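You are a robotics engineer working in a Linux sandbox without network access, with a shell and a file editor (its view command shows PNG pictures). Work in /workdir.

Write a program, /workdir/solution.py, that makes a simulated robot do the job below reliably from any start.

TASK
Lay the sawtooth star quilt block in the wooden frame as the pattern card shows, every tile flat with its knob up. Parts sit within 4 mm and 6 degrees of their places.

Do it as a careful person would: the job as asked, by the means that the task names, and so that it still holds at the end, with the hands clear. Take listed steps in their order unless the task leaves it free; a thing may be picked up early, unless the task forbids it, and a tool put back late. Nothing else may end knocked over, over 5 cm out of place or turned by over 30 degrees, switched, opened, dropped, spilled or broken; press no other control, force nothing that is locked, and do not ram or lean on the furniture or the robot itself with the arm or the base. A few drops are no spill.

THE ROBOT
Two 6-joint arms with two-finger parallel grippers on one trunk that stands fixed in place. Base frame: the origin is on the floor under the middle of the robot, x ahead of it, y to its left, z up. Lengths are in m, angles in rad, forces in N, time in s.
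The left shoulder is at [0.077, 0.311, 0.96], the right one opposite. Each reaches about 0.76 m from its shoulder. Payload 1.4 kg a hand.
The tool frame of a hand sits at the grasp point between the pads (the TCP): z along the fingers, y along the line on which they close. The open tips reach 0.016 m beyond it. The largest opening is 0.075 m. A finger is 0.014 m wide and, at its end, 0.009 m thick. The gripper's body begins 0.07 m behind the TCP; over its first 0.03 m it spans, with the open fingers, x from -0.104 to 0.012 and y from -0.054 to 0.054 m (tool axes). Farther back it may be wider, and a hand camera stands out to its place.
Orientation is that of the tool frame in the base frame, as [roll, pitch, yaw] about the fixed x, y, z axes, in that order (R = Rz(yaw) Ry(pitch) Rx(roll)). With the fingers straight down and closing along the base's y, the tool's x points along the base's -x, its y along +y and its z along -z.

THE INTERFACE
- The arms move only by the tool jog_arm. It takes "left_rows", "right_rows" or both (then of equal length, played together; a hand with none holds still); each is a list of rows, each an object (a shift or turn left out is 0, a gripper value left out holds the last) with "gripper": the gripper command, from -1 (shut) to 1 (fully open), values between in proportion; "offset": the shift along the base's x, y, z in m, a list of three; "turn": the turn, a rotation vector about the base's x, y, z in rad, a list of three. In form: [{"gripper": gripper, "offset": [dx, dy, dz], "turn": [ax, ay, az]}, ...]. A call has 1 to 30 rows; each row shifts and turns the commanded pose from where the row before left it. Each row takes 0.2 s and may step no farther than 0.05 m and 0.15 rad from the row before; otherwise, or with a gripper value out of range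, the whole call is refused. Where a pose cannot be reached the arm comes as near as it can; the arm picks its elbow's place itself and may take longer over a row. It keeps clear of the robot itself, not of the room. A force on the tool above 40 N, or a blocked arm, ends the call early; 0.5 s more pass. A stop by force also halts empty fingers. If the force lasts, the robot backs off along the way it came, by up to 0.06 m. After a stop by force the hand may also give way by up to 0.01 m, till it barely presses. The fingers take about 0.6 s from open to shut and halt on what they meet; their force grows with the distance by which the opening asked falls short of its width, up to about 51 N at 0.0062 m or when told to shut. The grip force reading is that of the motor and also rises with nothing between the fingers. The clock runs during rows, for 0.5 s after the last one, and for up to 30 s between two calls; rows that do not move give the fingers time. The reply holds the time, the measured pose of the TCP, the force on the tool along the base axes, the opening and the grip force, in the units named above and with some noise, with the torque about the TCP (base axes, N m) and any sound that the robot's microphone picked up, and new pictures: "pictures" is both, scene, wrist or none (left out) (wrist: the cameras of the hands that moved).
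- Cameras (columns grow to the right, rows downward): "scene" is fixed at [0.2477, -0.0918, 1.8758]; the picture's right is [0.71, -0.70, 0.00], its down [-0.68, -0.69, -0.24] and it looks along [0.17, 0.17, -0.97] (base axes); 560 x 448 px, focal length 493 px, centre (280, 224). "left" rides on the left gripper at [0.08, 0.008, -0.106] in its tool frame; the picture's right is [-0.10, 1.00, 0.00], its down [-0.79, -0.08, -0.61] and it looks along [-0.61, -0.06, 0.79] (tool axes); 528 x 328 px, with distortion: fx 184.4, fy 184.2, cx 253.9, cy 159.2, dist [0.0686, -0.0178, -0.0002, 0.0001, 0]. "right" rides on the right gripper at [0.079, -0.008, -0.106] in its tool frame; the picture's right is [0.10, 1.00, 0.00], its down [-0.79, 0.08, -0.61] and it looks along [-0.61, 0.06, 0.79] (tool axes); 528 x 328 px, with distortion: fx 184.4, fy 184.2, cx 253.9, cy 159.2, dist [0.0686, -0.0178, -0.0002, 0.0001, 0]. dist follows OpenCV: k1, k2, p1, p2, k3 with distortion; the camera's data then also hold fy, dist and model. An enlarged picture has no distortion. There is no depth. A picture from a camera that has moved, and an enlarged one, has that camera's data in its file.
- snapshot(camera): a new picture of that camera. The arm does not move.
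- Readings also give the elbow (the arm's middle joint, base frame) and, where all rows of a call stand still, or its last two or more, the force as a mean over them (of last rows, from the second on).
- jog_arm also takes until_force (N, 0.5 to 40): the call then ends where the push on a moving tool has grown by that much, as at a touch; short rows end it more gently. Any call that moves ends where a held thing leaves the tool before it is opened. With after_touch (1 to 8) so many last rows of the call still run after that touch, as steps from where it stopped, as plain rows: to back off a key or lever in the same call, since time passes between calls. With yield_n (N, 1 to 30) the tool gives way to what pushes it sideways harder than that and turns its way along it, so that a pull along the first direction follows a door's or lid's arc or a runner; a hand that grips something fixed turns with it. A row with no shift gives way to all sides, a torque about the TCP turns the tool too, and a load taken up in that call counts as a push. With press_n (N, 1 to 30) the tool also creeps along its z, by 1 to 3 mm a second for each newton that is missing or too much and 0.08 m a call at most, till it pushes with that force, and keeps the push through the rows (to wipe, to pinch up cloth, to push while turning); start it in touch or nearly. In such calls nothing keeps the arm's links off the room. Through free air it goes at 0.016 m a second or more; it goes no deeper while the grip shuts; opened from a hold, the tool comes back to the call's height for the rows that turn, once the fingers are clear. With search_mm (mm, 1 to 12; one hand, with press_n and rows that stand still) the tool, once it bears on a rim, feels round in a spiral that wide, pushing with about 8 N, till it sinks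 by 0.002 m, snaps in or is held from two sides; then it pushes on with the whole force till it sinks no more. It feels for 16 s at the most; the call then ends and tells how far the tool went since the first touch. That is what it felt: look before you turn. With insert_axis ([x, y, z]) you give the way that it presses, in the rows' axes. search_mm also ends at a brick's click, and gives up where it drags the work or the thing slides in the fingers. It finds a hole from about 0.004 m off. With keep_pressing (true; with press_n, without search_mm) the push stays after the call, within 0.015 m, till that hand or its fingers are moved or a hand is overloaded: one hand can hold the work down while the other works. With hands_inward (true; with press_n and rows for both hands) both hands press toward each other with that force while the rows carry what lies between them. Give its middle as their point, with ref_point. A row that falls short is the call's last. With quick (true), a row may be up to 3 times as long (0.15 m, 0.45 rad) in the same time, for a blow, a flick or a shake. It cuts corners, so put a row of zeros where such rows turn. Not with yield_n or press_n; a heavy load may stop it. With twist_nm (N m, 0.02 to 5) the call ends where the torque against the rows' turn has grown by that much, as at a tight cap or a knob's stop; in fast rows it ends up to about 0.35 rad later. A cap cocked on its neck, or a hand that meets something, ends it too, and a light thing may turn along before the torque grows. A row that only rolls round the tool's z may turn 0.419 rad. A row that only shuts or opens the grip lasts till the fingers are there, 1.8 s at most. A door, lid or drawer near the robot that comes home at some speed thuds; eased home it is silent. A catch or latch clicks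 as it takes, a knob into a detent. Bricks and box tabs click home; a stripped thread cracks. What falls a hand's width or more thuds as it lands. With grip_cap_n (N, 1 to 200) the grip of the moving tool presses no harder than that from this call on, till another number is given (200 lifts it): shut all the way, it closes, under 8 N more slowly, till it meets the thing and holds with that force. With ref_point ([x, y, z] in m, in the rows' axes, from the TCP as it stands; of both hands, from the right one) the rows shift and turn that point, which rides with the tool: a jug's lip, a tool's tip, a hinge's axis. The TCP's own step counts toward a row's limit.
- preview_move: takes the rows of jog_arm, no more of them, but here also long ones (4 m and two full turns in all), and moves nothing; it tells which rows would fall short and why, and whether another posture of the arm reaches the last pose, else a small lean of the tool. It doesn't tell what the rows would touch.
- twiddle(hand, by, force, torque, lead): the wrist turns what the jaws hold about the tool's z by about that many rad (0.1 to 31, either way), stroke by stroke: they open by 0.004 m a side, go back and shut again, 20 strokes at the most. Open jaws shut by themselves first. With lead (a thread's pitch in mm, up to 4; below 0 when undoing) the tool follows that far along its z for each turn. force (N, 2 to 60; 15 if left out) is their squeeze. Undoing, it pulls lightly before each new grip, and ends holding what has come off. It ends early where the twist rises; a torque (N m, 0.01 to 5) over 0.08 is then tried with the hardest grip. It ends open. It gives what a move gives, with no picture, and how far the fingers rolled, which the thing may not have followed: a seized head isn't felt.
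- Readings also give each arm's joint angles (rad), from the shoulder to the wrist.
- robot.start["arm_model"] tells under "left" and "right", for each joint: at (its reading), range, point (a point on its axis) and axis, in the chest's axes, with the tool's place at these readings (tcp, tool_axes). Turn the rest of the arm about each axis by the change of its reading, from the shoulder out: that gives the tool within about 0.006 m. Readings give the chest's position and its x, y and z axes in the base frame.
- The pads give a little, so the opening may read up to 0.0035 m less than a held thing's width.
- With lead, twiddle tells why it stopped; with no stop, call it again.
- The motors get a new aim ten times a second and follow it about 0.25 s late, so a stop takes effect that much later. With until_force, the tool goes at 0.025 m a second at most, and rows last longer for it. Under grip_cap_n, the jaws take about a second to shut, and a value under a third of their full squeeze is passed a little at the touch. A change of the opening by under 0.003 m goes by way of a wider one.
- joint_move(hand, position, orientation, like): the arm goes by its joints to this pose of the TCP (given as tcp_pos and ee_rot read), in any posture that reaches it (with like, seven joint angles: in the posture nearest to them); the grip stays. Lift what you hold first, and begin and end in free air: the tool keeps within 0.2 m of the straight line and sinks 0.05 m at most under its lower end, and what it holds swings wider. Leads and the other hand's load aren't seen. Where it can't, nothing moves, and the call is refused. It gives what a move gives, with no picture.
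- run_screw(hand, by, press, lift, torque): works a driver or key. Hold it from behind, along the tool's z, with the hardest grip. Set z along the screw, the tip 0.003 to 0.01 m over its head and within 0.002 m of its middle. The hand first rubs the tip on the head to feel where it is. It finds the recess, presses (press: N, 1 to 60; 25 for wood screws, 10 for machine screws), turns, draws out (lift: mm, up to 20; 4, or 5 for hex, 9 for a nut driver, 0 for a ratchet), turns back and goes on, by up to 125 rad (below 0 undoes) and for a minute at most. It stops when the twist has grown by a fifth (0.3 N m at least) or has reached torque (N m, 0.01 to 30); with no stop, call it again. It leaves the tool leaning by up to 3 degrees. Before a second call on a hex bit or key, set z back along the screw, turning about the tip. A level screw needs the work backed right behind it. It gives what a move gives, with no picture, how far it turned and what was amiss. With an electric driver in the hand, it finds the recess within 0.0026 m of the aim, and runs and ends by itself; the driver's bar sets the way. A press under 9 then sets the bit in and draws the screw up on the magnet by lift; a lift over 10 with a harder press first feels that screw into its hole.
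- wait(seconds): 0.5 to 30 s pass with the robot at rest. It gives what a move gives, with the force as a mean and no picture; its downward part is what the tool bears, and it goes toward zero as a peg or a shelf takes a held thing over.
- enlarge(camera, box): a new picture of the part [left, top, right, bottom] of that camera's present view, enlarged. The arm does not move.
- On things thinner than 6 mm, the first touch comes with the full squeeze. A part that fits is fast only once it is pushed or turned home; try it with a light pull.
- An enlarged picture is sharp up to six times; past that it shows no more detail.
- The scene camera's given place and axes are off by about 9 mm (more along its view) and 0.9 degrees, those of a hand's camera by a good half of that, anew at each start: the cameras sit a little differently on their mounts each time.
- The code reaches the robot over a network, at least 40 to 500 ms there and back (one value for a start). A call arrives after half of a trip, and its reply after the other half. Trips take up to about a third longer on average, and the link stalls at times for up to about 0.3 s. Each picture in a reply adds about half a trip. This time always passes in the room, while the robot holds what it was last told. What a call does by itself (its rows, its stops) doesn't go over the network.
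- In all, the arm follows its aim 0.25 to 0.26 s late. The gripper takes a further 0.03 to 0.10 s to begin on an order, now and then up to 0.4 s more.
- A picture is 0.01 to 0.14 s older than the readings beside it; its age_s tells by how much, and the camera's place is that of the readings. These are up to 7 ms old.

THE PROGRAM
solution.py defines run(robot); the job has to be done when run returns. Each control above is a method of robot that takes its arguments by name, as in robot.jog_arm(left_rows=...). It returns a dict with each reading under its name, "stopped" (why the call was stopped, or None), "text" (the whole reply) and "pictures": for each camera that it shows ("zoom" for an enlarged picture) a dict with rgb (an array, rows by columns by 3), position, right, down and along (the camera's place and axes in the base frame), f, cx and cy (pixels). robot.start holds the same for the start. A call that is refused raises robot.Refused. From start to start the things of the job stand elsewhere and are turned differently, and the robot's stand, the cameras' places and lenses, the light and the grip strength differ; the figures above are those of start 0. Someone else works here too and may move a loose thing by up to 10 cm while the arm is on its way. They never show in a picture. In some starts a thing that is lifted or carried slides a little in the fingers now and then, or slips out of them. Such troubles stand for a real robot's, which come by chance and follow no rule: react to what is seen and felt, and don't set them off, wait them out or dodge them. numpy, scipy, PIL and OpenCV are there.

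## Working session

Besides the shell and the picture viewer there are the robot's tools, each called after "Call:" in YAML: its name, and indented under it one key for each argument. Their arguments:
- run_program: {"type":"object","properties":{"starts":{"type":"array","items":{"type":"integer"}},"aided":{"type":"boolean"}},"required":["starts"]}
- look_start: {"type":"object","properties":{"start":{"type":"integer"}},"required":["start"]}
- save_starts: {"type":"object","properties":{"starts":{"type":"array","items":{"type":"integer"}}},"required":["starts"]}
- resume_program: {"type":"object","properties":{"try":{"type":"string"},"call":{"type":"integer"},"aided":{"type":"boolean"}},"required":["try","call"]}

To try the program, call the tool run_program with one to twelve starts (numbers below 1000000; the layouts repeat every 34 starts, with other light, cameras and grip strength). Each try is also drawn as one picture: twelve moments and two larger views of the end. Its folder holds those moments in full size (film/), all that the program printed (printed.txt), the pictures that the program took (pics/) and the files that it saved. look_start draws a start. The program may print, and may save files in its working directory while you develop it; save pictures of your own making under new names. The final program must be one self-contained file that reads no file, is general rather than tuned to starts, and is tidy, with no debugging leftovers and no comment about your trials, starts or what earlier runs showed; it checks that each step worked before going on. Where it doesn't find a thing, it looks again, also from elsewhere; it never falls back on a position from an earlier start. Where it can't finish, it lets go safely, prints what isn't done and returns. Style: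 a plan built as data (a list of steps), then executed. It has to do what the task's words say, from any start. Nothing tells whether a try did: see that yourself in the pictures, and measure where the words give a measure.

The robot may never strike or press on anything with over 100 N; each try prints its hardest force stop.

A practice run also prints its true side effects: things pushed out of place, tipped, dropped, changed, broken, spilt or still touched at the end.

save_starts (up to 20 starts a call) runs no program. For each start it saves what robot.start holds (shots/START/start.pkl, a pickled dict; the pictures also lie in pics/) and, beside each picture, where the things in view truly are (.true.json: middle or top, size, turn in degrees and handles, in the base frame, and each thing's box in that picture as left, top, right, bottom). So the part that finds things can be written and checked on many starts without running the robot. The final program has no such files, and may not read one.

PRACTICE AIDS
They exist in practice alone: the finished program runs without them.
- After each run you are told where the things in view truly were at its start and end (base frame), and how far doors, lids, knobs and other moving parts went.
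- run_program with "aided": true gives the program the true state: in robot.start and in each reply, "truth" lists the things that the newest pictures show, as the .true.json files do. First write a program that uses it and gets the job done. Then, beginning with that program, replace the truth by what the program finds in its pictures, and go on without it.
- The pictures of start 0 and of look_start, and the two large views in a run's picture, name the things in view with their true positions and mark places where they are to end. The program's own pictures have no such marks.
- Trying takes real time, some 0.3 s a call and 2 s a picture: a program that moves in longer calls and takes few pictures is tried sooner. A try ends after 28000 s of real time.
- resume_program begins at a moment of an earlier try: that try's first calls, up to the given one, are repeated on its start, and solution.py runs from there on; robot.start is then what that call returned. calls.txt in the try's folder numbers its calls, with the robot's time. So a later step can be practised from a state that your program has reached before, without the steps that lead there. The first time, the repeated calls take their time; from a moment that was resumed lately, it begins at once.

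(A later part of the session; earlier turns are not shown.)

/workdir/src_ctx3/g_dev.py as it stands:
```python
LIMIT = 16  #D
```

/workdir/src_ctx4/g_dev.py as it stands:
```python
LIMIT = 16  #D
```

Call:
run_program:
  starts: [16]

```text
start 16: the program crashed; ended at 13 s after 8 calls; force stops 0; side effects: none; picture: runs/018_start16/film.png
truly, at the start (base frame, m): quilt block frame middle [0.37, -0.04, 0.755], turned -90.0 degrees; square tile middle [0.286, 0.191, 0.76], turned -94.0 degrees; square tile middle [0.369, -0.227, 0.76], turned 141.0 degrees; square tile middle [0.528, -0.081, 0.76], turned 121.0 degrees; square tile middle [0.564, -0.176, 0.757], turned -122.0 degrees; large triangle tile middle [0.288, 0.341, 0.754], turned -84.0 degrees; large triangle tile middle [0.239, -0.342, 0.76], turned 150.0 degrees; large triangle tile middle [0.609, 0.126, 0.752], turned 111.0 degrees; large triangle tile middle [0.616, -0.362, 0.752], turned -116.0 degrees; small triangle tile middle [0.416, 0.222, 0.76], turned 159.0 degrees; small triangle tile middle [0.196, 0.001, 0.752], turned -146.0 degrees; small triangle tile middle [0.637, 0.236, 0.752], turned 90.0 degrees; small triangle tile middle [0.338, -0.315, 0.76], turned -160.0 degrees; small triangle tile middle [0.252, -0.215, 0.76], turned 18.0 degrees; small triangle tile middle [0.472, 0.12, 0.76], turned 148.0 degrees; small triangle tile middle [0.384, -0.399, 0.757], turned 120.0 degrees
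truly, at the end (base frame, m): quilt block frame middle [0.37, -0.04, 0.755], turned -90.0 degrees; square tile middle [0.286, 0.191, 0.76], turned -94.0 degrees; square tile middle [0.369, -0.227, 0.76], turned 141.0 degrees; square tile middle [0.528, -0.081, 0.76], turned 121.0 degrees; square tile middle [0.564, -0.176, 0.757], turned -122.0 degrees; large triangle tile middle [0.288, 0.341, 0.754], turned -84.0 degrees; large triangle tile middle [0.239, -0.342, 0.76], turned 150.0 degrees; large triangle tile middle [0.609, 0.126, 0.752], turned 111.0 degrees; large triangle tile middle [0.616, -0.362, 0.752], turned -116.0 degrees; small triangle tile middle [0.416, 0.222, 0.76], turned 159.0 degrees; small triangle tile middle [0.196, 0.001, 0.752], turned -146.0 degrees; small triangle tile middle [0.637, 0.236, 0.752], turned 90.0 degrees; small triangle tile middle [0.338, -0.315, 0.76], turned -160.0 degrees; small triangle tile middle [0.252, -0.215, 0.76], turned 18.0 degrees; small triangle tile middle [0.472, 0.12, 0.76], turned 148.0 degrees; small triangle tile middle [0.384, -0.399, 0.757], turned 120.0 degrees
Traceback (most recent call last):
  File "solution.py", line 1766, in run
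    z = robot.enlarge(camera="scene", box=[int(u[0] - 110), int(u[1] - 88), int(u[0] + 110), int(u[1] + 88)])["pictures"]["zoom"]
        ~~~~~~~~~~~~~^^^^^^^^^^^^^^^^^^^^^^^^^^^^^^^^^^^^^^^^^^^^^^^^^^^^^^^^^^^^^^^^^^^^^^^^^^^^^^^^^^^^^^^^
Refused: -35 is not a number from 0 to 448
```

```bash
cd /workdir; ls; wc -l src/*; cat build.py; cat src/a_geometry.py src/b_things.py
```

```text
L.py
R.py
__pycache__
ana1.py
ana2.py
ana3.py
bodymap.npz
build.py
cal.pkl
chk.py
debug.py
dev.py
ff_009_start0.pkl
ff_009_start3.pkl
ff_009_start5.pkl
ff_009_start7.pkl
ff_009_start9.pkl
ffits.pkl
geo1.py
geo2.py
ins.py
kin.npy
kin0.py
mont.py
o1.txt
o2.txt
pics
plan_sim.py
quilt.py
rim.npy
runs
seg.py
shots
solution.py
src
src_ctx3
src_ctx4
src_ctx5
start0
sub.py
t1.py
t10.py
t11.py
t12.py
t13.py
t14.py
t15.py
t16.py
t17.py
t18.py
t2.py
t20.py
t21.py
t22.py
t23.py
t24.py
t25.py
t26.py
t27.py
t28.py
t29.py
t3.py
t30.py
t31.py
t32.py
t33.py
t34.py
t35.py
t36.py
t37.py
t38.py
t39.py
t3b.py
t4.py
t40.py
t41.py
t42.py
t43.py
t44.py
t45.py
t46.py
t47.py
t48.py
t49.py
t5.py
t50.py
t51.py
t52.py
t53.py
t6.py
t7.py
t8.py
t9.py
tfits.pkl
tips.pkl
truth.py
v
   81 src/a_geometry.py
  188 src/b_things.py
  300 src/c_vision.py
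  397 src/d_arm.py
  147 src/e_routes.py
  637 src/f_job.py
    2 src/g_dev.py
 1752 total
import glob
open('/workdir/quilt.py','w').write(''.join(open(f).read() for f in sorted(glob.glob('/workdir/src/[a-z]_*.py'))).rstrip('\n')+'\n')
"""Lay the sawtooth star quilt block in its frame, as the pattern card shows.

The hand cameras do all the measuring: edge models of the frame and the tiles are fitted
to their pictures, so that hand, tile and frame are known relative to one another.
Poses are 4 x 4 matrices in the base frame; lengths are in m and angles in rad.
"""
from contextlib import contextmanager, suppress
from dataclasses import dataclass
from itertools import count, product

import cv2
import numpy as np
from scipy.linalg import block_diag
from scipy.optimize import minimize
from scipy.spatial.transform import Rotation

inv, norm = np.linalg.inv, np.linalg.norm
UP = np.array([0.0, 0.0, 1.0])


import sys; sys.path.insert(0, "/workdir"); from debug import dbg, record, save  #D


class Trouble(Exception):
    """A step did not work."""


# ---------------------------------------------------------------- poses

def make_pose(turn=(0, 0, 0), shift=(0, 0, 0)):
    """The pose with this rotation vector and this position."""
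    pose = np.eye(4)
    pose[:3, :3] = cv2.Rodrigues(np.array(turn, float))[0]
    pose[:3, 3] = shift
    return pose


def flat_pose(place, yaw=0.0):
    return make_pose((0, 0, yaw), place)


def apply(pose, points):
    return np.asarray(points) @ pose[:3, :3].T + pose[:3, 3]


def nudged(pose, step):
    """The pose turned about its own origin by step[:3] and shifted by step[3:]."""
    moved = make_pose(step[:3]) @ pose
    moved[:3, 3] = pose[:3, 3] + step[3:]
    return moved


def raised(pose, height):
    return make_pose(shift=(0, 0, height)) @ pose


def difference(pose, origin):
    """The step that nudges origin into pose."""
    turn = Rotation.from_matrix(pose[:3, :3] @ origin[:3, :3].T).as_rotvec()
    return np.r_[turn, pose[:3, 3] - origin[:3, 3]]


def yaw_of(pose):
    return np.arctan2(pose[1, 0] - pose[0, 1], pose[0, 0] + pose[1, 1])


def tilt_of(pose):
    return np.arccos(np.clip(pose[2, 2], -1, 1))


def apart(pose, other):
    """The level distance between two poses."""
    return norm(pose[:2, 3] - other[:2, 3])


def ring(number):
    """Level unit vectors all round."""
    angles = np.arange(number) * 2 * np.pi / number
    return np.c_[np.cos(angles), np.sin(angles), np.zeros(number)]


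# ---------------------------------------------------------------- the things

# The frame's origin is the middle of its underside; a tile's is under its knob.
FRAME_OUTER, FRAME_INNER, PLATE_HALF = 0.108, 0.091, 0.0445
FLOOR_TOP, FRAME_TOP = 0.006, 0.015
PETAL_TIP, PETAL_WAIST, PETAL_HALF, DISC_RADIUS = 0.04115, 0.0265, 0.005, 0.0169
TILE_THICK, KNOB_TOP, KNOB_RADIUS = 0.009, 0.024, 0.00595
ROUNDING, KNOB_ROUNDING = 0.0008, 0.0016
OUTLINES = {
    "square": np.array([[-1, -1], [1, -1], [1, 1], [-1, 1]]) * 0.02213,
    "small": (np.array([[0, 0], [1, 0], [0, 1]]) - (1 - 0.5 ** 0.5)) * 0.0435,
    "large": (np.array([[-1, 0], [1, 0], [0, 1]]) - [0, 2 ** 0.5 - 1]) * 0.0441,
}
KIND_OF = {"green": "square", "red": "small", "yellow": "small", "blue": "large"}
CARD_BLOCK = 0.208      # the width of the block's picture on the card
CHANNEL = (PLATE_HALF + FRAME_INNER) / 2


@dataclass(eq=False)
class Tile:
    """A loose tile."""
    colour: str
    pose: np.ndarray

    @property
    def kind(self):
        return KIND_OF[self.colour]


@dataclass(eq=False)
class Slot:
    """A place in the block. All poses are in the frame's axes."""
    kind: str
    pose: np.ndarray
    snug: np.ndarray = None     # the push from there that leaves the next tiles most room
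    colour: str = None
    laid: np.ndarray = None     # the pose of the tile that lies there
    moves: int = 0              # how many have been spent on filling it

    def turns(self):
        """The poses in which a tile fits."""
        number = 4 if self.kind == "square" else 1
        return [self.pose @ flat_pose((0, 0, 0), quarter * np.pi / 2) for quarter in range(number)]

    def error(self, pose):
        return min((difference(pose, right) for right in self.turns()), key=norm)


def block_slots():
    """The sixteen slots, in the order of laying: corners, star points, large triangles."""
    inset = -OUTLINES["small"][0, 0] + 0.0011
    point = np.array([PLATE_HALF + inset, CHANNEL - OUTLINES["square"][2, 0] - inset + 0.0004])
    large = FRAME_INNER + OUTLINES["large"][0, 1] - 0.0013
    far_side = [("square", (CHANNEL, CHANNEL), 0, (0.0017, 0.0017)),
                ("small", point, -90, (-0.0012, 0.0026)),
                ("small", point * [1, -1], 0, (-0.0012, -0.0026)),
                ("large", (large, 0), 90, (0, 0))]
    sides = [flat_pose((0, 0, 0), quarter * np.pi / 2) for quarter in range(4)]
    return [Slot(kind, side @ flat_pose((*place, FLOOR_TOP), np.radians(yaw)), apply(side, (*snug, 0)))
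            for kind, place, yaw, snug in far_side for side in sides]


def square_outline(half, middle=(0, 0, 0)):
    return np.sign(OUTLINES["square"]) * half + np.asarray(middle)[:2]


def underside(kind, pose):
    """The lower corners of a tile at this pose."""
    return apply(pose, tile_body(kind)[:len(OUTLINES[kind])])


def gap(outline, other):
    """How far two convex outlines are apart; below zero, how far they overlap."""
    widest = -np.inf
    for first, second in ((outline, other), (other, outline)):
        sides = np.roll(first, -1, 0) - first
        outs = sides[:, ::-1] * [1, -1] / norm(sides, axis=1)[:, None]
        widest = max(widest, ((second[None] - first[:, None]) * outs[:, None]).sum(2).min(1).max())
    return widest


def prism(outline, bottom, top):
    return np.vstack([np.c_[outline, np.full(len(outline), z)] for z in (bottom, top)])


def tile_body(kind):
    return prism(OUTLINES[kind], 0, TILE_THICK)


def knob_body():
    return prism(ring(16)[:, :2] * KNOB_RADIUS, TILE_THICK, KNOB_TOP)


# What a picture shows across an edge, going outward: any step, the first step after a plain face,
# a darkening, the end of a colour, or the same but good for a rough fit only.
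STEP, FACE_ENDS, DARKER, COLOUR_ENDS, ROUGH = range(5)


def edge(start, end, outward, number, mark):
    """Samples of a straight edge, one a row: point, tangent, outward direction and mark."""
    start, end = np.asarray(start, float), np.asarray(end, float)
    points = start + (end - start) * ((np.arange(number) + 1) / (number + 1))[:, None]
    return np.c_[points, np.tile(np.r_[end - start, outward, mark], (number, 1))]


def rounded(rows, first, second, eye, radius=ROUNDING):
    """Move the samples of an edge between two faces to where eye sees it, since it is rounded."""
    axis = rows[:, :3] - radius * (first + second) / (1 + first @ second)
    rays = eye - axis
    outline = (rays @ first > 0) != (rays @ second > 0)
    normals = np.where(outline[:, None], np.cross(rows[:, 3:6], rays), first + second)
    normals *= (np.sign(normals @ (first + second)) / norm(normals, axis=1))[:, None]
    return np.c_[axis + radius * normals, rows[:, 3:]]


def circle(radius, height, number, mark):
    """Samples of a level circle, seen from outside: its middle is outward."""
    outs = ring(number)
    return np.c_[outs * radius + UP * height, np.cross(UP, outs), -outs, np.full(number, mark)]


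def frame_edges(eye):
    """The frame's edges that can be seen from eye; its colour is "pale"."""
    rows = [circle(DISC_RADIUS, FRAME_TOP, 24, STEP)]
    for out in ring(4):
        def side(half, z, outward, number, mark):
            middle, along = out * half + UP * z, np.cross(UP, out) * half
            return edge(middle - along, middle + along, outward, number, mark)

        rows.append(side(PLATE_HALF, FRAME_TOP, out, 24, COLOUR_ENDS))
        for half, wall in ((FRAME_INNER, -out), (FRAME_OUTER, out)):
            wall_seen = (eye - half * out) @ wall > 0
            rows += [rounded(side(half, FRAME_TOP, wall, 36, FACE_ENDS), wall, UP, eye),
                     side(half, FLOOR_TOP if wall_seen else FRAME_TOP, -wall, 36, ROUGH)]
    return np.vstack([*rows, PETALS])


PETALS = np.vstack([edge(out * PETAL_WAIST + across * PETAL_HALF + UP * FRAME_TOP,
                         out * PETAL_TIP + UP * FRAME_TOP, -across, 3, COLOUR_ENDS)
                    for out in ring(16) for across in (np.cross(UP, out), np.cross(out, UP))])


def tile_edges(kind, eye, sunk=False):
    """A tile's edges that can be seen from eye.

    Of a tile that is sunk in the frame only the top and the knob count; its sides are in shadow."""
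    corners = np.c_[OUTLINES[kind], np.zeros(len(OUTLINES[kind]))]
    sides = np.roll(corners, -1, 0) - corners
    outs = np.cross(sides, UP) / norm(sides, axis=1)[:, None]
    facing = ((eye - corners) * outs).sum(1) / norm(eye)
    top, rows = UP * TILE_THICK, []
    for i, (corner, side, out) in enumerate(zip(corners, sides, outs)):
        number, seen = round(norm(side) / 0.0022), facing[i] > 0
        if sunk or not 0 < facing[i] < 0.12:
            mark = (DARKER if sunk else STEP) if seen else COLOUR_ENDS
            rows.append(rounded(edge(corner + top, corner + side + top, out, number, mark), out, UP, eye))
        if seen and not sunk:
            rows.append(rounded(edge(corner, corner + side, -UP, number, COLOUR_ENDS), out, -UP, eye))
        if seen != (facing[i - 1] > 0) and not sunk:
            upright = edge(corner, corner + top, -side if seen else sides[i - 1], 3, COLOUR_ENDS)
            rows.append(rounded(upright, out, outs[i - 1], eye))
    rows = np.vstack(rows)
    knob = knob_edges(eye)
    behind = knob[:, :3] + (knob[:, :3] - eye) * ((knob[:, 2:3] - TILE_THICK) / (eye[2] - knob[:, 2:3]))
    knob[(((behind[:, None] - corners) * outs).sum(2) < -0.001).all(1), 9] = COLOUR_ENDS
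    return np.vstack([rows[~behind_knob(rows[:, :3], eye)], knob])


def knob_edges(eye):
    """The outline of a tile's knob as seen from eye."""
    toward = np.r_[eye[:2], 0] / norm(eye[:2])
    foot, head = circle(KNOB_RADIUS, TILE_THICK, 20, STEP), circle(KNOB_RADIUS, KNOB_TOP, 20, STEP)
    rows = [foot[foot[:, :3] @ toward > 0]]
    rows += [rounded(row[None], -row[6:9], UP, eye, KNOB_ROUNDING) for row in head[head[:, :3] @ toward < 0]]
    for across in (np.cross(UP, toward), np.cross(toward, UP)):
        line = across * KNOB_RADIUS + UP * [[TILE_THICK], [KNOB_TOP - KNOB_ROUNDING]]
        rows.append(edge(*line, -across, 7, STEP))
    return np.vstack(rows)


def behind_knob(points, eye):
    """Which points of a tile its own knob hides from eye."""
    rays = eye - points
    nearest = -(points[:, :2] * rays[:, :2]).sum(1) / (rays[:, :2] ** 2).sum(1)
    spots = points + rays * np.clip(nearest, 0, (KNOB_TOP - points[:, 2]) / rays[:, 2])[:, None]
    return norm(spots[:, :2], axis=1) < KNOB_RADIUS + 0.001
```

```bash
cd /workdir; cat src/e_routes.py src/g_dev.py
```

```text
# ---------------------------------------------------------------- choosing grasps and routes

HEADINGS = np.arange(24) * np.pi / 12
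LEANS = np.radians([-20, -10, 0, 6, 12, 18, 24, 30, 35, 40, 44, 47])
OPENING = 0.03          # of the fingers about a knob
PAD = make_pose(shift=(0, 0, 0.009))    # where the fingers hold a knob, in the tool frame
RELAY_COST = 2.5        # of setting a tile down on its way, to take it anew
HARDEST_GRASP = 5.5     # a tile that costs more to grasp is first swept nearer
STROKE = np.array([0.07, 0, 0])         # of a sweep, in the tool frame; it also slants inward


def grasp_pose(heading, lean):
    """The hand's pose in a tile's axes: the pads on the knob, the tips just over the tile."""
    tips = (FINGER[0][0] - PAD[2, 3]) * np.cos(lean) + FINGER_NEAR * abs(np.sin(lean))
    return hand_pose((0, 0, TILE_THICK + 0.0025 + tips), heading, lean) @ inv(PAD)


def squeezed(grip):
    """A tile's pose in the tool frame once the pads have centred its knob and set it straight between them."""
    middle = make_pose(shift=UP * (TILE_THICK + KNOB_TOP) / 2)
    knob = grip @ middle
    return nudged(knob, np.r_[np.cross(knob[:3, 2], (0, -knob[1, 2], 0)), 0, -knob[1, 3], 0]) @ inv(middle)


def swept(hands, share):
    """Where hands that sweep a knob stand after this share of their stroke."""
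    across = hands[..., :3, :3] @ STROKE
    outward = hands[..., :3, 2] * [1, 1, 0]
    moved = hands.copy()
    moved[..., :3, 3] += share * (across - 0.2 * norm(STROKE) * outward / norm(outward, axis=-1, keepdims=True))
    return moved


GRASPS = np.array([[grasp_pose(heading, lean) for lean in LEANS] for heading in HEADINGS])
BULK = np.vstack([CAMERA, *np.linspace(PALM[4:], np.roll(PALM[4:], 1, 0), 3, endpoint=False)])
TIPS = np.array([(x, sign * (OPENING / 2 + thick / 2), z) for z, far, thick in FINGER[:2]
                 for x in (far, FINGER_NEAR) for sign in (1, -1)])


@dataclass
class Room:
    """What a hand has to keep clear of."""
    frame: np.ndarray
    card: np.ndarray
    tiles: list         # their poses
    spoiled: list       # the arms and poses with which something has failed

    def clearance(self, points):
        """How far the points stay off the board, the frame, the tiles and the card."""
        x, y, z = np.moveaxis(apply(inv(self.frame), points), -1, 0)
        clear = np.minimum(z, np.maximum(np.maximum(abs(x), abs(y)) - FRAME_OUTER, z - FRAME_TOP))
        for pose in self.tiles:
            off = points - pose[:3, 3]
            clear = np.minimum(clear, np.maximum(norm(off[..., :2], axis=-1) - 0.025, off[..., 2] - KNOB_TOP))
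        if self.card is not None:
            x, y, z = np.moveaxis(apply(inv(self.card), points), -1, 0)
            clear = np.minimum(clear, np.max([abs(y) - 1.4 * CARD_BLOCK, x - 0.8 * CARD_BLOCK, z], 0))
        return clear

    def cost(self, arm, hands):
        """How awkward each of these poses is for an arm; infinite if it cannot take it."""
        joints = arm.calibration.joints(arm.side, hands)
        easy = np.clip(joints, LOWER + [0.3, 0.2, 0.75, 0.3, 0.3, 0.3], UPPER - 0.3)
        cost = 6 * ((joints - easy) ** 2).sum(-1) + joints[..., 4:] ** 2 @ [0.6, 0.06] + 3 * (1 + hands[..., 2, 2])
        cost[((joints < LOWER) | (joints > UPPER)).any(-1)] = np.inf
        reached = np.isfinite(cost)
        hands = hands[reached]
        axes, places = np.swapaxes(hands[:, :3, :3], 1, 2), hands[:, None, :3, 3]
        clear = np.minimum(self.clearance(BULK @ axes + places).min(-1), off_stand(hands))
        crowding = np.where(clear > 0.002, 2 * np.maximum(1 - clear / 0.03, 0) ** 2, np.inf)
        for pose in self.tiles:
            off = TIPS @ axes + places - apply(pose, UP * KNOB_TOP)
            crowding += 2 * ((norm(off[..., :2], axis=-1) < KNOB_RADIUS + 0.006) & (off[..., 2] < 0.003)).any(-1)
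        for other, pose in self.spoiled:
            if other is arm:
                crowding += 1.5 * np.exp(-norm((hands - pose) * [2, 2, 2, 25], axis=(1, 2)) ** 2)
        cost[reached] += crowding
        return cost

    def slot_cost(self, arm, hands):
        """The same at a slot, where a hand that leans far has a poor view of the frame."""
        return self.cost(arm, hands) + 14 * np.maximum(hands[..., 2, 2] + np.cos(0.61), 0) / np.sin(0.61)

    def grasp_cost(self, arms, pose):
        return min(self.cost(arm, pose @ GRASPS).min() for arm in arms)

    def sweeps(self, arm, pose, side):
        """The poses from which the shut fingers sweep a knob to the left (side 1) or right, and their costs.

        The hand is rolled on its side, where it reaches farther; the more it slants, the more the knob goes inward."""
        x, y, _ = pose[:3, 3] - ROOTS[arm.side]
        slants = np.array([0, 0.15, 0.3])
        rolled = make_pose((0, 0, side * np.pi / 2), (0, 0, -FINGER[0][0]))
        hands = np.array([[flat_pose(apply(pose, UP * TILE_THICK), np.arctan2(y, x) + side * slant)
                           @ hand_pose((0.007, -side * 0.021, 0.005), 0, lean) @ rolled
                           for slant in slants] for lean in np.radians([25, 35, 40, 45, 48, 51, 54, 57])])
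        return hands, np.max([self.cost(arm, swept(hands, share)) for share in (0, 0.5, 1)], 0) - 3 * slants

    def sweep_side(self, arms, pose):
        """To which side a tile has the shortest way to a place where it can be grasped."""
        def remoteness(shift):
            moved = make_pose(shift=(0, shift, 0)) @ pose
            reach = min(norm((moved[:3, 3] - root)[:2]) for root in ROOTS.values())
            return min(self.grasp_cost(arms, moved), 100 * reach) + 8 * abs(shift)

        return np.sign(min(np.arange(-0.275, 0.3, 0.05), key=remoteness))


class Routes:
    """The least costs of getting a tile into a slot.

    It goes in from the first of the spots, the frame's plate; the others serve on the way there,
    and for a tile that is not due yet."""

    def __init__(self, arms, room, slot, spots, due):
        self.room, self.due = room, due
        self.goals = room.frame @ np.array(slot.turns())
        self.rests = np.array([[flat_pose(place, yaw) for yaw in HEADINGS] for place, _ in spots])
        self.inserting = {arm: room.slot_cost(arm, self.goals[:, None, None] @ GRASPS).min(0) for arm in arms}
        turned = (np.arange(len(HEADINGS))[:, None] + np.arange(len(HEADINGS))) % len(HEADINGS)
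        # Costs by spot, the tile's yaw, the grasp's heading and its lean.
        at_spots = {arm: room.cost(arm, self.rests[:, :1, None] @ GRASPS)[:, turned] for arm in arms}
        relays = RELAY_COST + np.array([[extra] for _, extra in spots])
        self.carrying = {arm: np.full(GRASPS.shape[:2], np.inf) for arm in arms}
        for rounds_left in (2, 1, 0):
            self.lying = np.min([(at_spots[arm] + self.carrying[arm]).min((2, 3)) for arm in arms], 0)
            self.lying[0] = np.min([(at_spots[arm][0] + np.minimum(self.carrying[arm], self.inserting[arm])).min((1, 2))
                                    for arm in arms], 0)
            self.lying = np.minimum(self.lying + relays, 100)
            self.lying[0] += 0 if due or rounds_left else 1000
            self.carrying = {arm: (at_spots[arm] + self.lying[..., None, None]).min((0, 1)) for arm in arms}

    def onward(self, arm, from_plate):
        """The cost of the rest of the way, by the grasp with which an arm takes the tile."""
        return np.minimum(self.carrying[arm], self.inserting[arm] if from_plate and self.due else np.inf)

    def destination(self, arm, exact):
        """Where the arm best puts the tile that it holds, and whether that is the slot."""
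        inserting = self.room.slot_cost(arm, self.goals @ inv(arm.grip)) + (0 if exact and self.due else np.inf)
        resting = self.room.cost(arm, self.rests @ inv(arm.grip)) + self.lying
        costs = np.r_[inserting, resting.ravel()]
        if not np.isfinite(costs.min()):
            raise Trouble("there is nowhere to put the tile")
        best = costs.argmin()
        return [*self.goals, *self.rests.reshape(-1, 4, 4)][best], best < len(self.goals)


LIMIT = 5  #D
TIME_LIMIT = 1000  #D
```

```bash
cd /workdir; sed -n 1,330p src/f_job.py
```

```text
# ---------------------------------------------------------------- the job

CARRY_HEIGHT = 0.052        # over the board
PICK_HOVER = 0.03
LINE_UP_HEIGHT = 0.005      # of a tile over the frame's rim
MOVES_PER_SLOT, MOVES_TO_GATHER = 18, 50
DODGES = 0.0007 * np.array([[0, 0, 0], [1, 1, 0], [-1, -1, 0], [1, -1, 0]])    # for a tile that does not go in
# Places to look at: in the base frame for the frame; from the frame for the card and the tiles.
FRAME_LOOKOUTS = [(0.42, -0.03), (0.45, -0.2), (0.45, 0.15), (0.55, 0.0), (0.3, 0.0)]
CARD_LOOKOUTS = [(0.3, 0), (0.3, 0.15), (0.3, -0.15), (0.2, 0), (0.4, 0), (0.25, 0.35), (0.25, -0.35)]
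TILE_LOOKOUTS = [(-0.08, 0.3), (0.17, 0.32), (0.2, 0.0), (-0.12, 0.0), (-0.08, -0.3), (0.17, -0.32)]
MORE_LOOKOUTS = [(x, y) for y in (-0.5, -0.18, 0.18, 0.5) for x in (-0.15, 0.05, 0.27)]


@contextmanager
def starting_afresh():
    """Report a trouble; the loop round this then goes on from whatever state things are in."""
    try:
        yield
    except Trouble as trouble:
        print(f"Trying again: {trouble}.")
        dbg("TROUBLE", trouble)  #D


class Job:
    def __init__(self, robot):
        self.link, self.calibration = Link(robot), Calibration()
        self.arms = [Arm(self.link, side, self.calibration) for side in ROOTS]
        self.slots = block_slots()
        self.tiles = []         # the loose tiles that are known
        self.ground = []        # places where tiles have lain, so the table is there
        self.card = None
        self.doubted = []       # the slots whose tiles may have been pushed
        self.spoiled = []       # the arms and poses with which something has failed
        self.working = None     # the arm that is out over the table
        import debug; debug.CLOCK[0] = lambda: self.link.readings["time_s"]  #D

    # ------------------------------------------------------------ getting about

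    @property
    def frame(self):
        return self.calibration.frame()

    def laid(self):
        return [slot for slot in self.slots if slot.laid is not None]

    def in_frame(self, pose):
        return abs(apply(inv(self.frame), pose[:3, 3])[:2]).max() < FRAME_OUTER

    def on_plate(self, pose):
        return apart(pose, self.frame) < 0.03 and tilt_of(pose) < 0.13

    def room(self, without=None):
        poses = [tile.pose for tile in self.tiles if tile is not without]
        return Room(self.frame, self.card, poses + [self.frame @ slot.laid for slot in self.laid()], self.spoiled)

    def go(self, arm, hand, width=None):
        """Travel to a pose, once the other arm is out of the way."""
        if self.working not in (arm, None):
            self.park(self.working)
        self.working = arm
        arm.travel(hand, self.frame[2, 3] + CARRY_HEIGHT, width)

    def park(self, arm):
        rest = forward(arm.side, [0.7 * OUTWARD[arm.side], 0.1, 1.75, 1.29, 0, 0])
        arm.travel(rest, self.frame[2, 3] + 2 * CARRY_HEIGHT)
        self.working = None if self.working is arm else self.working

    def look_over(self, place, standoff, arms=None, swing=0.0):
        """Point the camera of the better placed arm at a place, turned by swing from straight on."""
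        back = make_pose(shift=(0, 0, -standoff))
        hands = np.array([hand_pose(place, heading, lean) @ back for heading in HEADINGS
                          for lean in np.radians([0, 10, 20, 30, 40, 50])])
        options = []
        for arm in arms or self.arms:
            rolls = self.calibration.joints(arm.side, hands)[:, 5]
            costs = self.room().cost(arm, hands) + (rolls - swing) ** 2 + 0.3 * (arm is not self.working)
            options.append((costs.min(), arm, hands[costs.argmin()]))
        cost, arm, hand = min(options, key=lambda option: option[0])
        if not np.isfinite(cost):
            return self.look_over(place, standoff + 0.06, arms, swing) if standoff < 0.5 else None
        self.go(arm, hand, None if arm.tile else WIDEST)
        return arm

    # ------------------------------------------------------------ finding things

    def knobs(self, frame, but=None):
        return [apply(frame @ slot.laid, knob_body()) for slot in self.laid() if slot is not but]

    def sight_frame(self, arm, view, error, search=False):
        """The frame's pose as this picture shows it, or None. The calibration and the view learn from it."""
        guess = spot_frame(view, self.frame[2, 3]) if search else self.frame
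        loose = [(tile, tile.pose) for tile in self.tiles] + ([(arm.tile, view.hand @ arm.grip)] if arm.tile else [])
        bodies = [apply(pose, part) for tile, pose in loose if self.in_frame(pose)
                  for part in (tile_body(tile.kind), knob_body())]
        fit = fit_frame(view, guess, error, bodies + self.knobs(guess))
        spread = np.sqrt(np.diag(inv(fit.information)))
        dbg("frame", fit.support, fit.samples, 1000 * difference(fit.pose, self.frame), "sd", 1000 * spread)  #D
        if fit.support < 0.6 or fit.samples < 100 or tilt_of(fit.pose) > 0.15 or spread[3:].max() > 0.004:
            return None
        quarters = round((yaw_of(self.frame) - yaw_of(fit.pose)) / (np.pi / 2))
        fit.pose = fit.pose @ flat_pose((0, 0, 0), quarters * np.pi / 2)
        self.calibration.learn(arm.side, arm.joints, view, fit)
        change = arm.hand @ inv(view.hand)
        view.hand, view.camera = arm.hand, change @ view.camera
        return change @ fit.pose

    def sight_over_frame(self, arm):
        """A picture from close over the frame, and the frame's pose in it."""
        expected = inv(arm.hand) @ self.frame
        view = arm.look((0.008, 0, 0.026), 320)
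        frame = self.sight_frame(arm, view, 0.007)
        if frame is None:
            view = arm.look()
            frame = self.sight_frame(arm, view, 0.025)
        if frame is None:
            self.find_frame([arm])
        if frame is None or apart(frame, arm.hand @ expected) > 0.015:
            raise Trouble("the frame is not where it was")
        return view, frame

    def find_frame(self, arms=None):
        """Look for the frame where it was last seen, then all over the table."""
        for place in [self.frame[:2, 3], *FRAME_LOOKOUTS]:
            arm = self.look_over((*place, self.frame[2, 3]), 0.22, arms)
            if arm and self.sight_frame(arm, arm.look(), 0.02, search=True) is not None:
                return
        raise Trouble("the frame was not found")

    def calibrate(self, arm):
        """Learn where an arm's camera sits and how its readings err."""
        for place in FRAME_LOOKOUTS:
            if self.look_over((*place, self.frame[2, 3]), 0.22, [arm]) and arm.find_fingers():
                break
        else:
            raise Trouble(f"the {arm.side} camera does not make out its fingers")
        if self.sight_frame(arm, arm.look(), 0.02, search=True) is None:
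            self.find_frame([arm])
        for standoff, swing in ((0.12, 1.2), (0.12, -1.2), (0.1, 0)):
            self.look_over(self.frame[:3, 3], standoff, [arm], swing)
            view = arm.look_at(self.frame[:3, 3], 0.4)
            if self.sight_frame(arm, view, 0.02) is None:
                self.sight_frame(arm, arm.look(), 0.02, search=True)

    def read_card(self):
        for offset in CARD_LOOKOUTS:
            arm = self.look_over(self.frame[:3, 3] + (*offset, 0.08), 0.36)
            if not arm:
                continue
            wide = arm.look()
            for outline in many_coloured(wide)[:3]:
                ray = np.r_[(outline.mean(0) - wide.centre) / wide.f, 1]
                view = arm.look(apply(arm.mount, ray), 2.6 * np.ptp(outline, axis=0).max())
                for block in filter(None, (read_block(view, shape, self.slots) for shape in many_coloured(view))):
                    self.card, colours = block
                    for slot, colour in zip(self.slots, colours):
                        slot.colour = colour
                    dbg("card", self.card[:3, 3], self.card[:3, 2], view.camera[:3, 3], [c[0] for c in colours])  #D
                    return
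        raise Trouble("the pattern card could not be read")

    def missing(self, colour):
        """How many tiles of a colour are neither laid nor known to lie about."""
        wanted = sum(slot.colour == colour and slot.laid is None for slot in self.slots)
        return wanted - sum(tile.colour == colour for tile in self.tiles)

    def unknown_patches(self, view, colour):
        """Places with a patch of a colour that no known thing accounts for."""
        known = [tile.pose for tile in self.tiles if tile.colour == colour]
        known += [self.frame @ slot.laid for slot in self.laid() if slot.colour == colour]
        outline = OUTLINES[KIND_OF[colour]]
        bodies = [apply(pose, prism(outline * 1.35, -0.003, TILE_THICK + 0.003)) for pose in known]
        if colour == "yellow":
            bodies.append(apply(self.frame, prism(ring(12)[:, :2] * (PLATE_HALF + 0.003), FRAME_TOP, FRAME_TOP + 0.001)))
        places = colour_patches(view, colour, self.frame[2, 3] + 0.005, view.covering(bodies))
        return [place for place in places if place[0] > 0.1 and apply(inv(self.card), place)[2] > -0.02
                and min(norm((place - root)[:2]) for root in ROOTS.values()) < 0.8]

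    def sunk(self, pose):
        """Whether a loose tile may lie down between the frame's rim and its plate."""
        return self.in_frame(pose) and apart(pose, self.frame) > PLATE_HALF

    def note_tile(self, view, colour, place):
        """Add the tile that a picture shows near place to the known ones."""
        fit = spot_tile(view, colour, place - UP * 0.005, 0.03, self.sunk(flat_pose(place)))
        height = fit.pose[2, 3] - self.frame[2, 3]
        dbg("spot", colour, fit.support, fit.samples, fit.pose[:3, 3] * 1000, np.degrees(tilt_of(fit.pose)), np.degrees(yaw_of(fit.pose)))  #D
        if fit.support < 0.45 or fit.samples < 45 or not -0.035 < height < 0.05 or tilt_of(fit.pose) > 0.9:
            return
        if any(slot.colour == colour and apart(self.frame @ slot.laid, fit.pose) < 0.012 for slot in self.laid()):
            return
        self.tiles = [tile for tile in self.tiles if tile.colour != colour or apart(tile.pose, fit.pose) > 0.02]
        self.tiles.append(Tile(colour, fit.pose))
        self.ground.append(fit.pose[:2, 3])

    def scan(self, arm):
        """Look closely at whatever the arm's camera shows that may be an unknown tile."""
        wide, tried = arm.look(), []
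        while True:
            places = [(colour, place) for colour in KIND_OF if self.missing(colour) > 0
                      for place in self.unknown_patches(wide, colour)
                      if norm(wide.local(place)) < 0.55 and all(norm(place - other) > 0.015 for other in tried)]
            if not places:
                return
            place = min((place for _, place in places), key=lambda place: norm(wide.local(place)))
            view = arm.look_at(place, 0.26)
            tried.append(place)
            for colour, other in places:
                if other is place or view.sees(view.project(other + ring(6) * 0.035)[None]).all():
                    tried.append(other)
                    self.note_tile(view, colour, other)

    def survey(self, lookouts=TILE_LOOKOUTS):
        """Look over the table till all tiles are known."""
        for offset in lookouts:
            if all(self.missing(colour) <= 0 for colour in KIND_OF):
                return
            arm = self.look_over(self.frame[:3, 3] + (*offset, 0), 0.22)
            if arm:
                self.scan(arm)
        dbg("missing", [self.missing(colour) for colour in KIND_OF])  #D

    def search_near(self, place):
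        """Find a tile again that is no longer where it was. On the sunflower, a yellow one makes no patch."""
        self.survey([place[:2] - self.frame[:2, 3]])
        arm = self.missing("yellow") > 0 and self.look_over(self.frame[:3, 3], 0.12)
        if arm:
            plate = apply(self.frame, UP * (FRAME_TOP + 0.005))
            self.note_tile(arm.look_at(plate, 0.2), "yellow", plate)
        self.survey()

    def sight_tile(self, arm, tile, error):
        """Measure a loose tile anew; one that is gone is searched for.

        On the plate, whose height the same picture tells, the measure is exact."""
        view, frame = None, None
        if self.on_plate(tile.pose):
            view, frame = self.sight_over_frame(arm)
        view = view or arm.look_at(apply(tile.pose, UP * TILE_THICK), 0.17)
        sunk = self.sunk(tile.pose)
        fit = fit_tile(view, tile.colour, tile.pose, min(error, 0.008), slack_of(0.15, 0.2, 0.01, 0.01), sunk=sunk)
        if fit.support < 0.62:
            other = spot_tile(view, tile.colour, tile.pose[:3, 3], 0.03 + error, sunk)
            fit = other if other.support > fit.support + 0.05 and tilt_of(other.pose) < 0.9 else fit
        dbg("tile", tile.colour, fit.support, fit.samples, 1000 * difference(fit.pose, tile.pose))  #D
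        if frame is not None and self.on_plate(fit.pose):
            seat = inv(frame) @ fit.pose
            fit = fit_flat(view, tile.colour, frame @ flat_pose((*seat[:2, 3], FRAME_TOP), yaw_of(seat)), 0.003)
            dbg("plate", fit.support, fit.samples, 1000 * difference(inv(frame) @ fit.pose, seat))  #D
        if fit.support < 0.4 or fit.samples < 35:
            self.tiles.remove(tile)
            self.search_near(tile.pose[:3, 3])
            raise Trouble(f"a {tile.colour} tile is not where it was")
        tile.pose = min(Slot(tile.kind, fit.pose).turns(), key=lambda pose: norm(pose - tile.pose))

    # ------------------------------------------------------------ taking and setting down

    def free_spots(self, kind):
        """Places to set a tile down, the plate first, each with a cost that is least close to the frame."""
        frame, radius = self.frame, norm(OUTLINES[kind], axis=1).max()
        ground = cv2.convexHull(np.float32([*self.ground, *square_outline(FRAME_OUTER, frame[:3, 3])]))
        taken = [underside(tile.kind, tile.pose) for tile in self.tiles]
        taken.append(apply(frame, np.c_[square_outline(FRAME_OUTER), np.zeros(4)]))
        taken = [np.float32(outline[:, :2]) for outline in taken]
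        spots = [(apply(frame, UP * FRAME_TOP), 0.0)]
        for x, y in product(np.arange(-0.21, 0.22, 0.03), np.arange(-0.39, 0.4, 0.03)):
            place = frame[:3, 3] + (x, y, 0)
            if (cv2.pointPolygonTest(ground, place[:2], False) > 0
                    and all(cv2.pointPolygonTest(outline, place[:2], True) < -radius - 0.01 for outline in taken)):
                spots.append((place, 2.0 * (abs(x - 0.02) + radius > 0.155 or abs(y) + radius > 0.32)))
        return spots

    def routes(self, tile, slot):
        """The routes of a tile into this slot or, if it is not due there, later into its own next one."""
        own = [other for other in self.slots if other.colour == tile.colour]
        due = slot in own and all(other is tile for other in self.tiles if self.in_frame(other.pose))
        slot = slot if slot in own else min(own, key=lambda other: other.laid is not None)
        room = self.room(tile if self.in_frame(tile.pose) else None)
        return Routes(self.arms, room, slot, self.free_spots(tile.kind), due)

    def grasps(self, arm, tile, routes):
        """The poses in which an arm might take a tile, and the cost of the whole way from each."""
        hands = tile.pose @ GRASPS
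        return hands, self.room(tile).cost(arm, hands) + routes.onward(arm, self.on_plate(tile.pose))

    def approach(self, arm, tile, options, width):
        """Bring the hand to the cheapest of the poses at a tile that options() lists with their costs."""
        for attempt in range(4):
            hands, costs = options()
            costs = costs + min(attempt, 1) * norm(hands[..., :3, :3] - arm.hand[:3, :3], axis=(-1, -2))
            if not np.isfinite(costs.min()):
                raise Trouble(f"the {arm.side} arm cannot get at the {tile.colour} tile")
            grasp = inv(tile.pose) @ hands.reshape(-1, 4, 4)[costs.argmin()]
            hover = tile.pose @ raised(grasp, PICK_HOVER)
            off = difference(hover, arm.hand)
            if attempt and norm(off[:3]) < 0.3 and norm(off[3:5]) < 0.014:
                break
            self.go(arm, hover, width)
            self.sight_tile(arm, tile, 0.015)
        else:
            self.spoiled.append((arm, tile.pose @ grasp))
            raise Trouble(f"the {arm.side} hand does not come over the {tile.colour} tile")
        dbg("grasp", arm.side, costs.min(), np.degrees(np.pi - tilt_of(grasp)), arm.joints_for(tile.pose @ grasp))  #D
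        arm.slide(tile.pose @ raised(grasp, 0.003))
        axes = (tile.pose @ flat_pose((0, 0, 0), np.arctan2(-grasp[0, 1], grasp[1, 1])))[:3, :3].T
        weights = block_diag(axes / [[0.025], [0.08], [0.08]], axes / [[0.002], [0.004], [0.0016]])
        for rounds_left in (3, 2, 1, 0):
            self.sight_tile(arm, tile, 0.005)
            goal = tile.pose @ grasp @ PAD
            error = difference(goal, arm.hand @ PAD)
            dbg("pick error", norm(weights @ error), 1000 * axes @ error[:3], 1000 * axes @ error[3:])  #D
            if norm(error[3:]) > 0.025:
                raise Trouble(f"the {tile.colour} tile has moved")
            if norm(weights @ error) < 1.4 or not rounds_left:
                return
            arm.trim(PAD, goal, weights, 3)

    def pick(self, arm, tile, routes):
        """Take a tile by its knob. Tells whether its pose in the fingers is known exactly."""
        self.approach(arm, tile, lambda: self.grasps(arm, tile, routes), OPENING)
        grip = squeezed(inv(arm.hand) @ tile.pose)
        dbg("unsqueezed", 1000 * difference(inv(arm.hand) @ tile.pose, grip))  #D
        arm.set_width(0.0)
        if not arm.gripping:
            dbg("width", arm.width)  #D
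            self.spoiled.append((arm, arm.hand))
            self.back_off(arm)
            raise Trouble(f"the fingers missed the knob of a {tile.colour} tile")
        self.tiles.remove(tile)
        arm.tile, arm.grip = tile, grip
```

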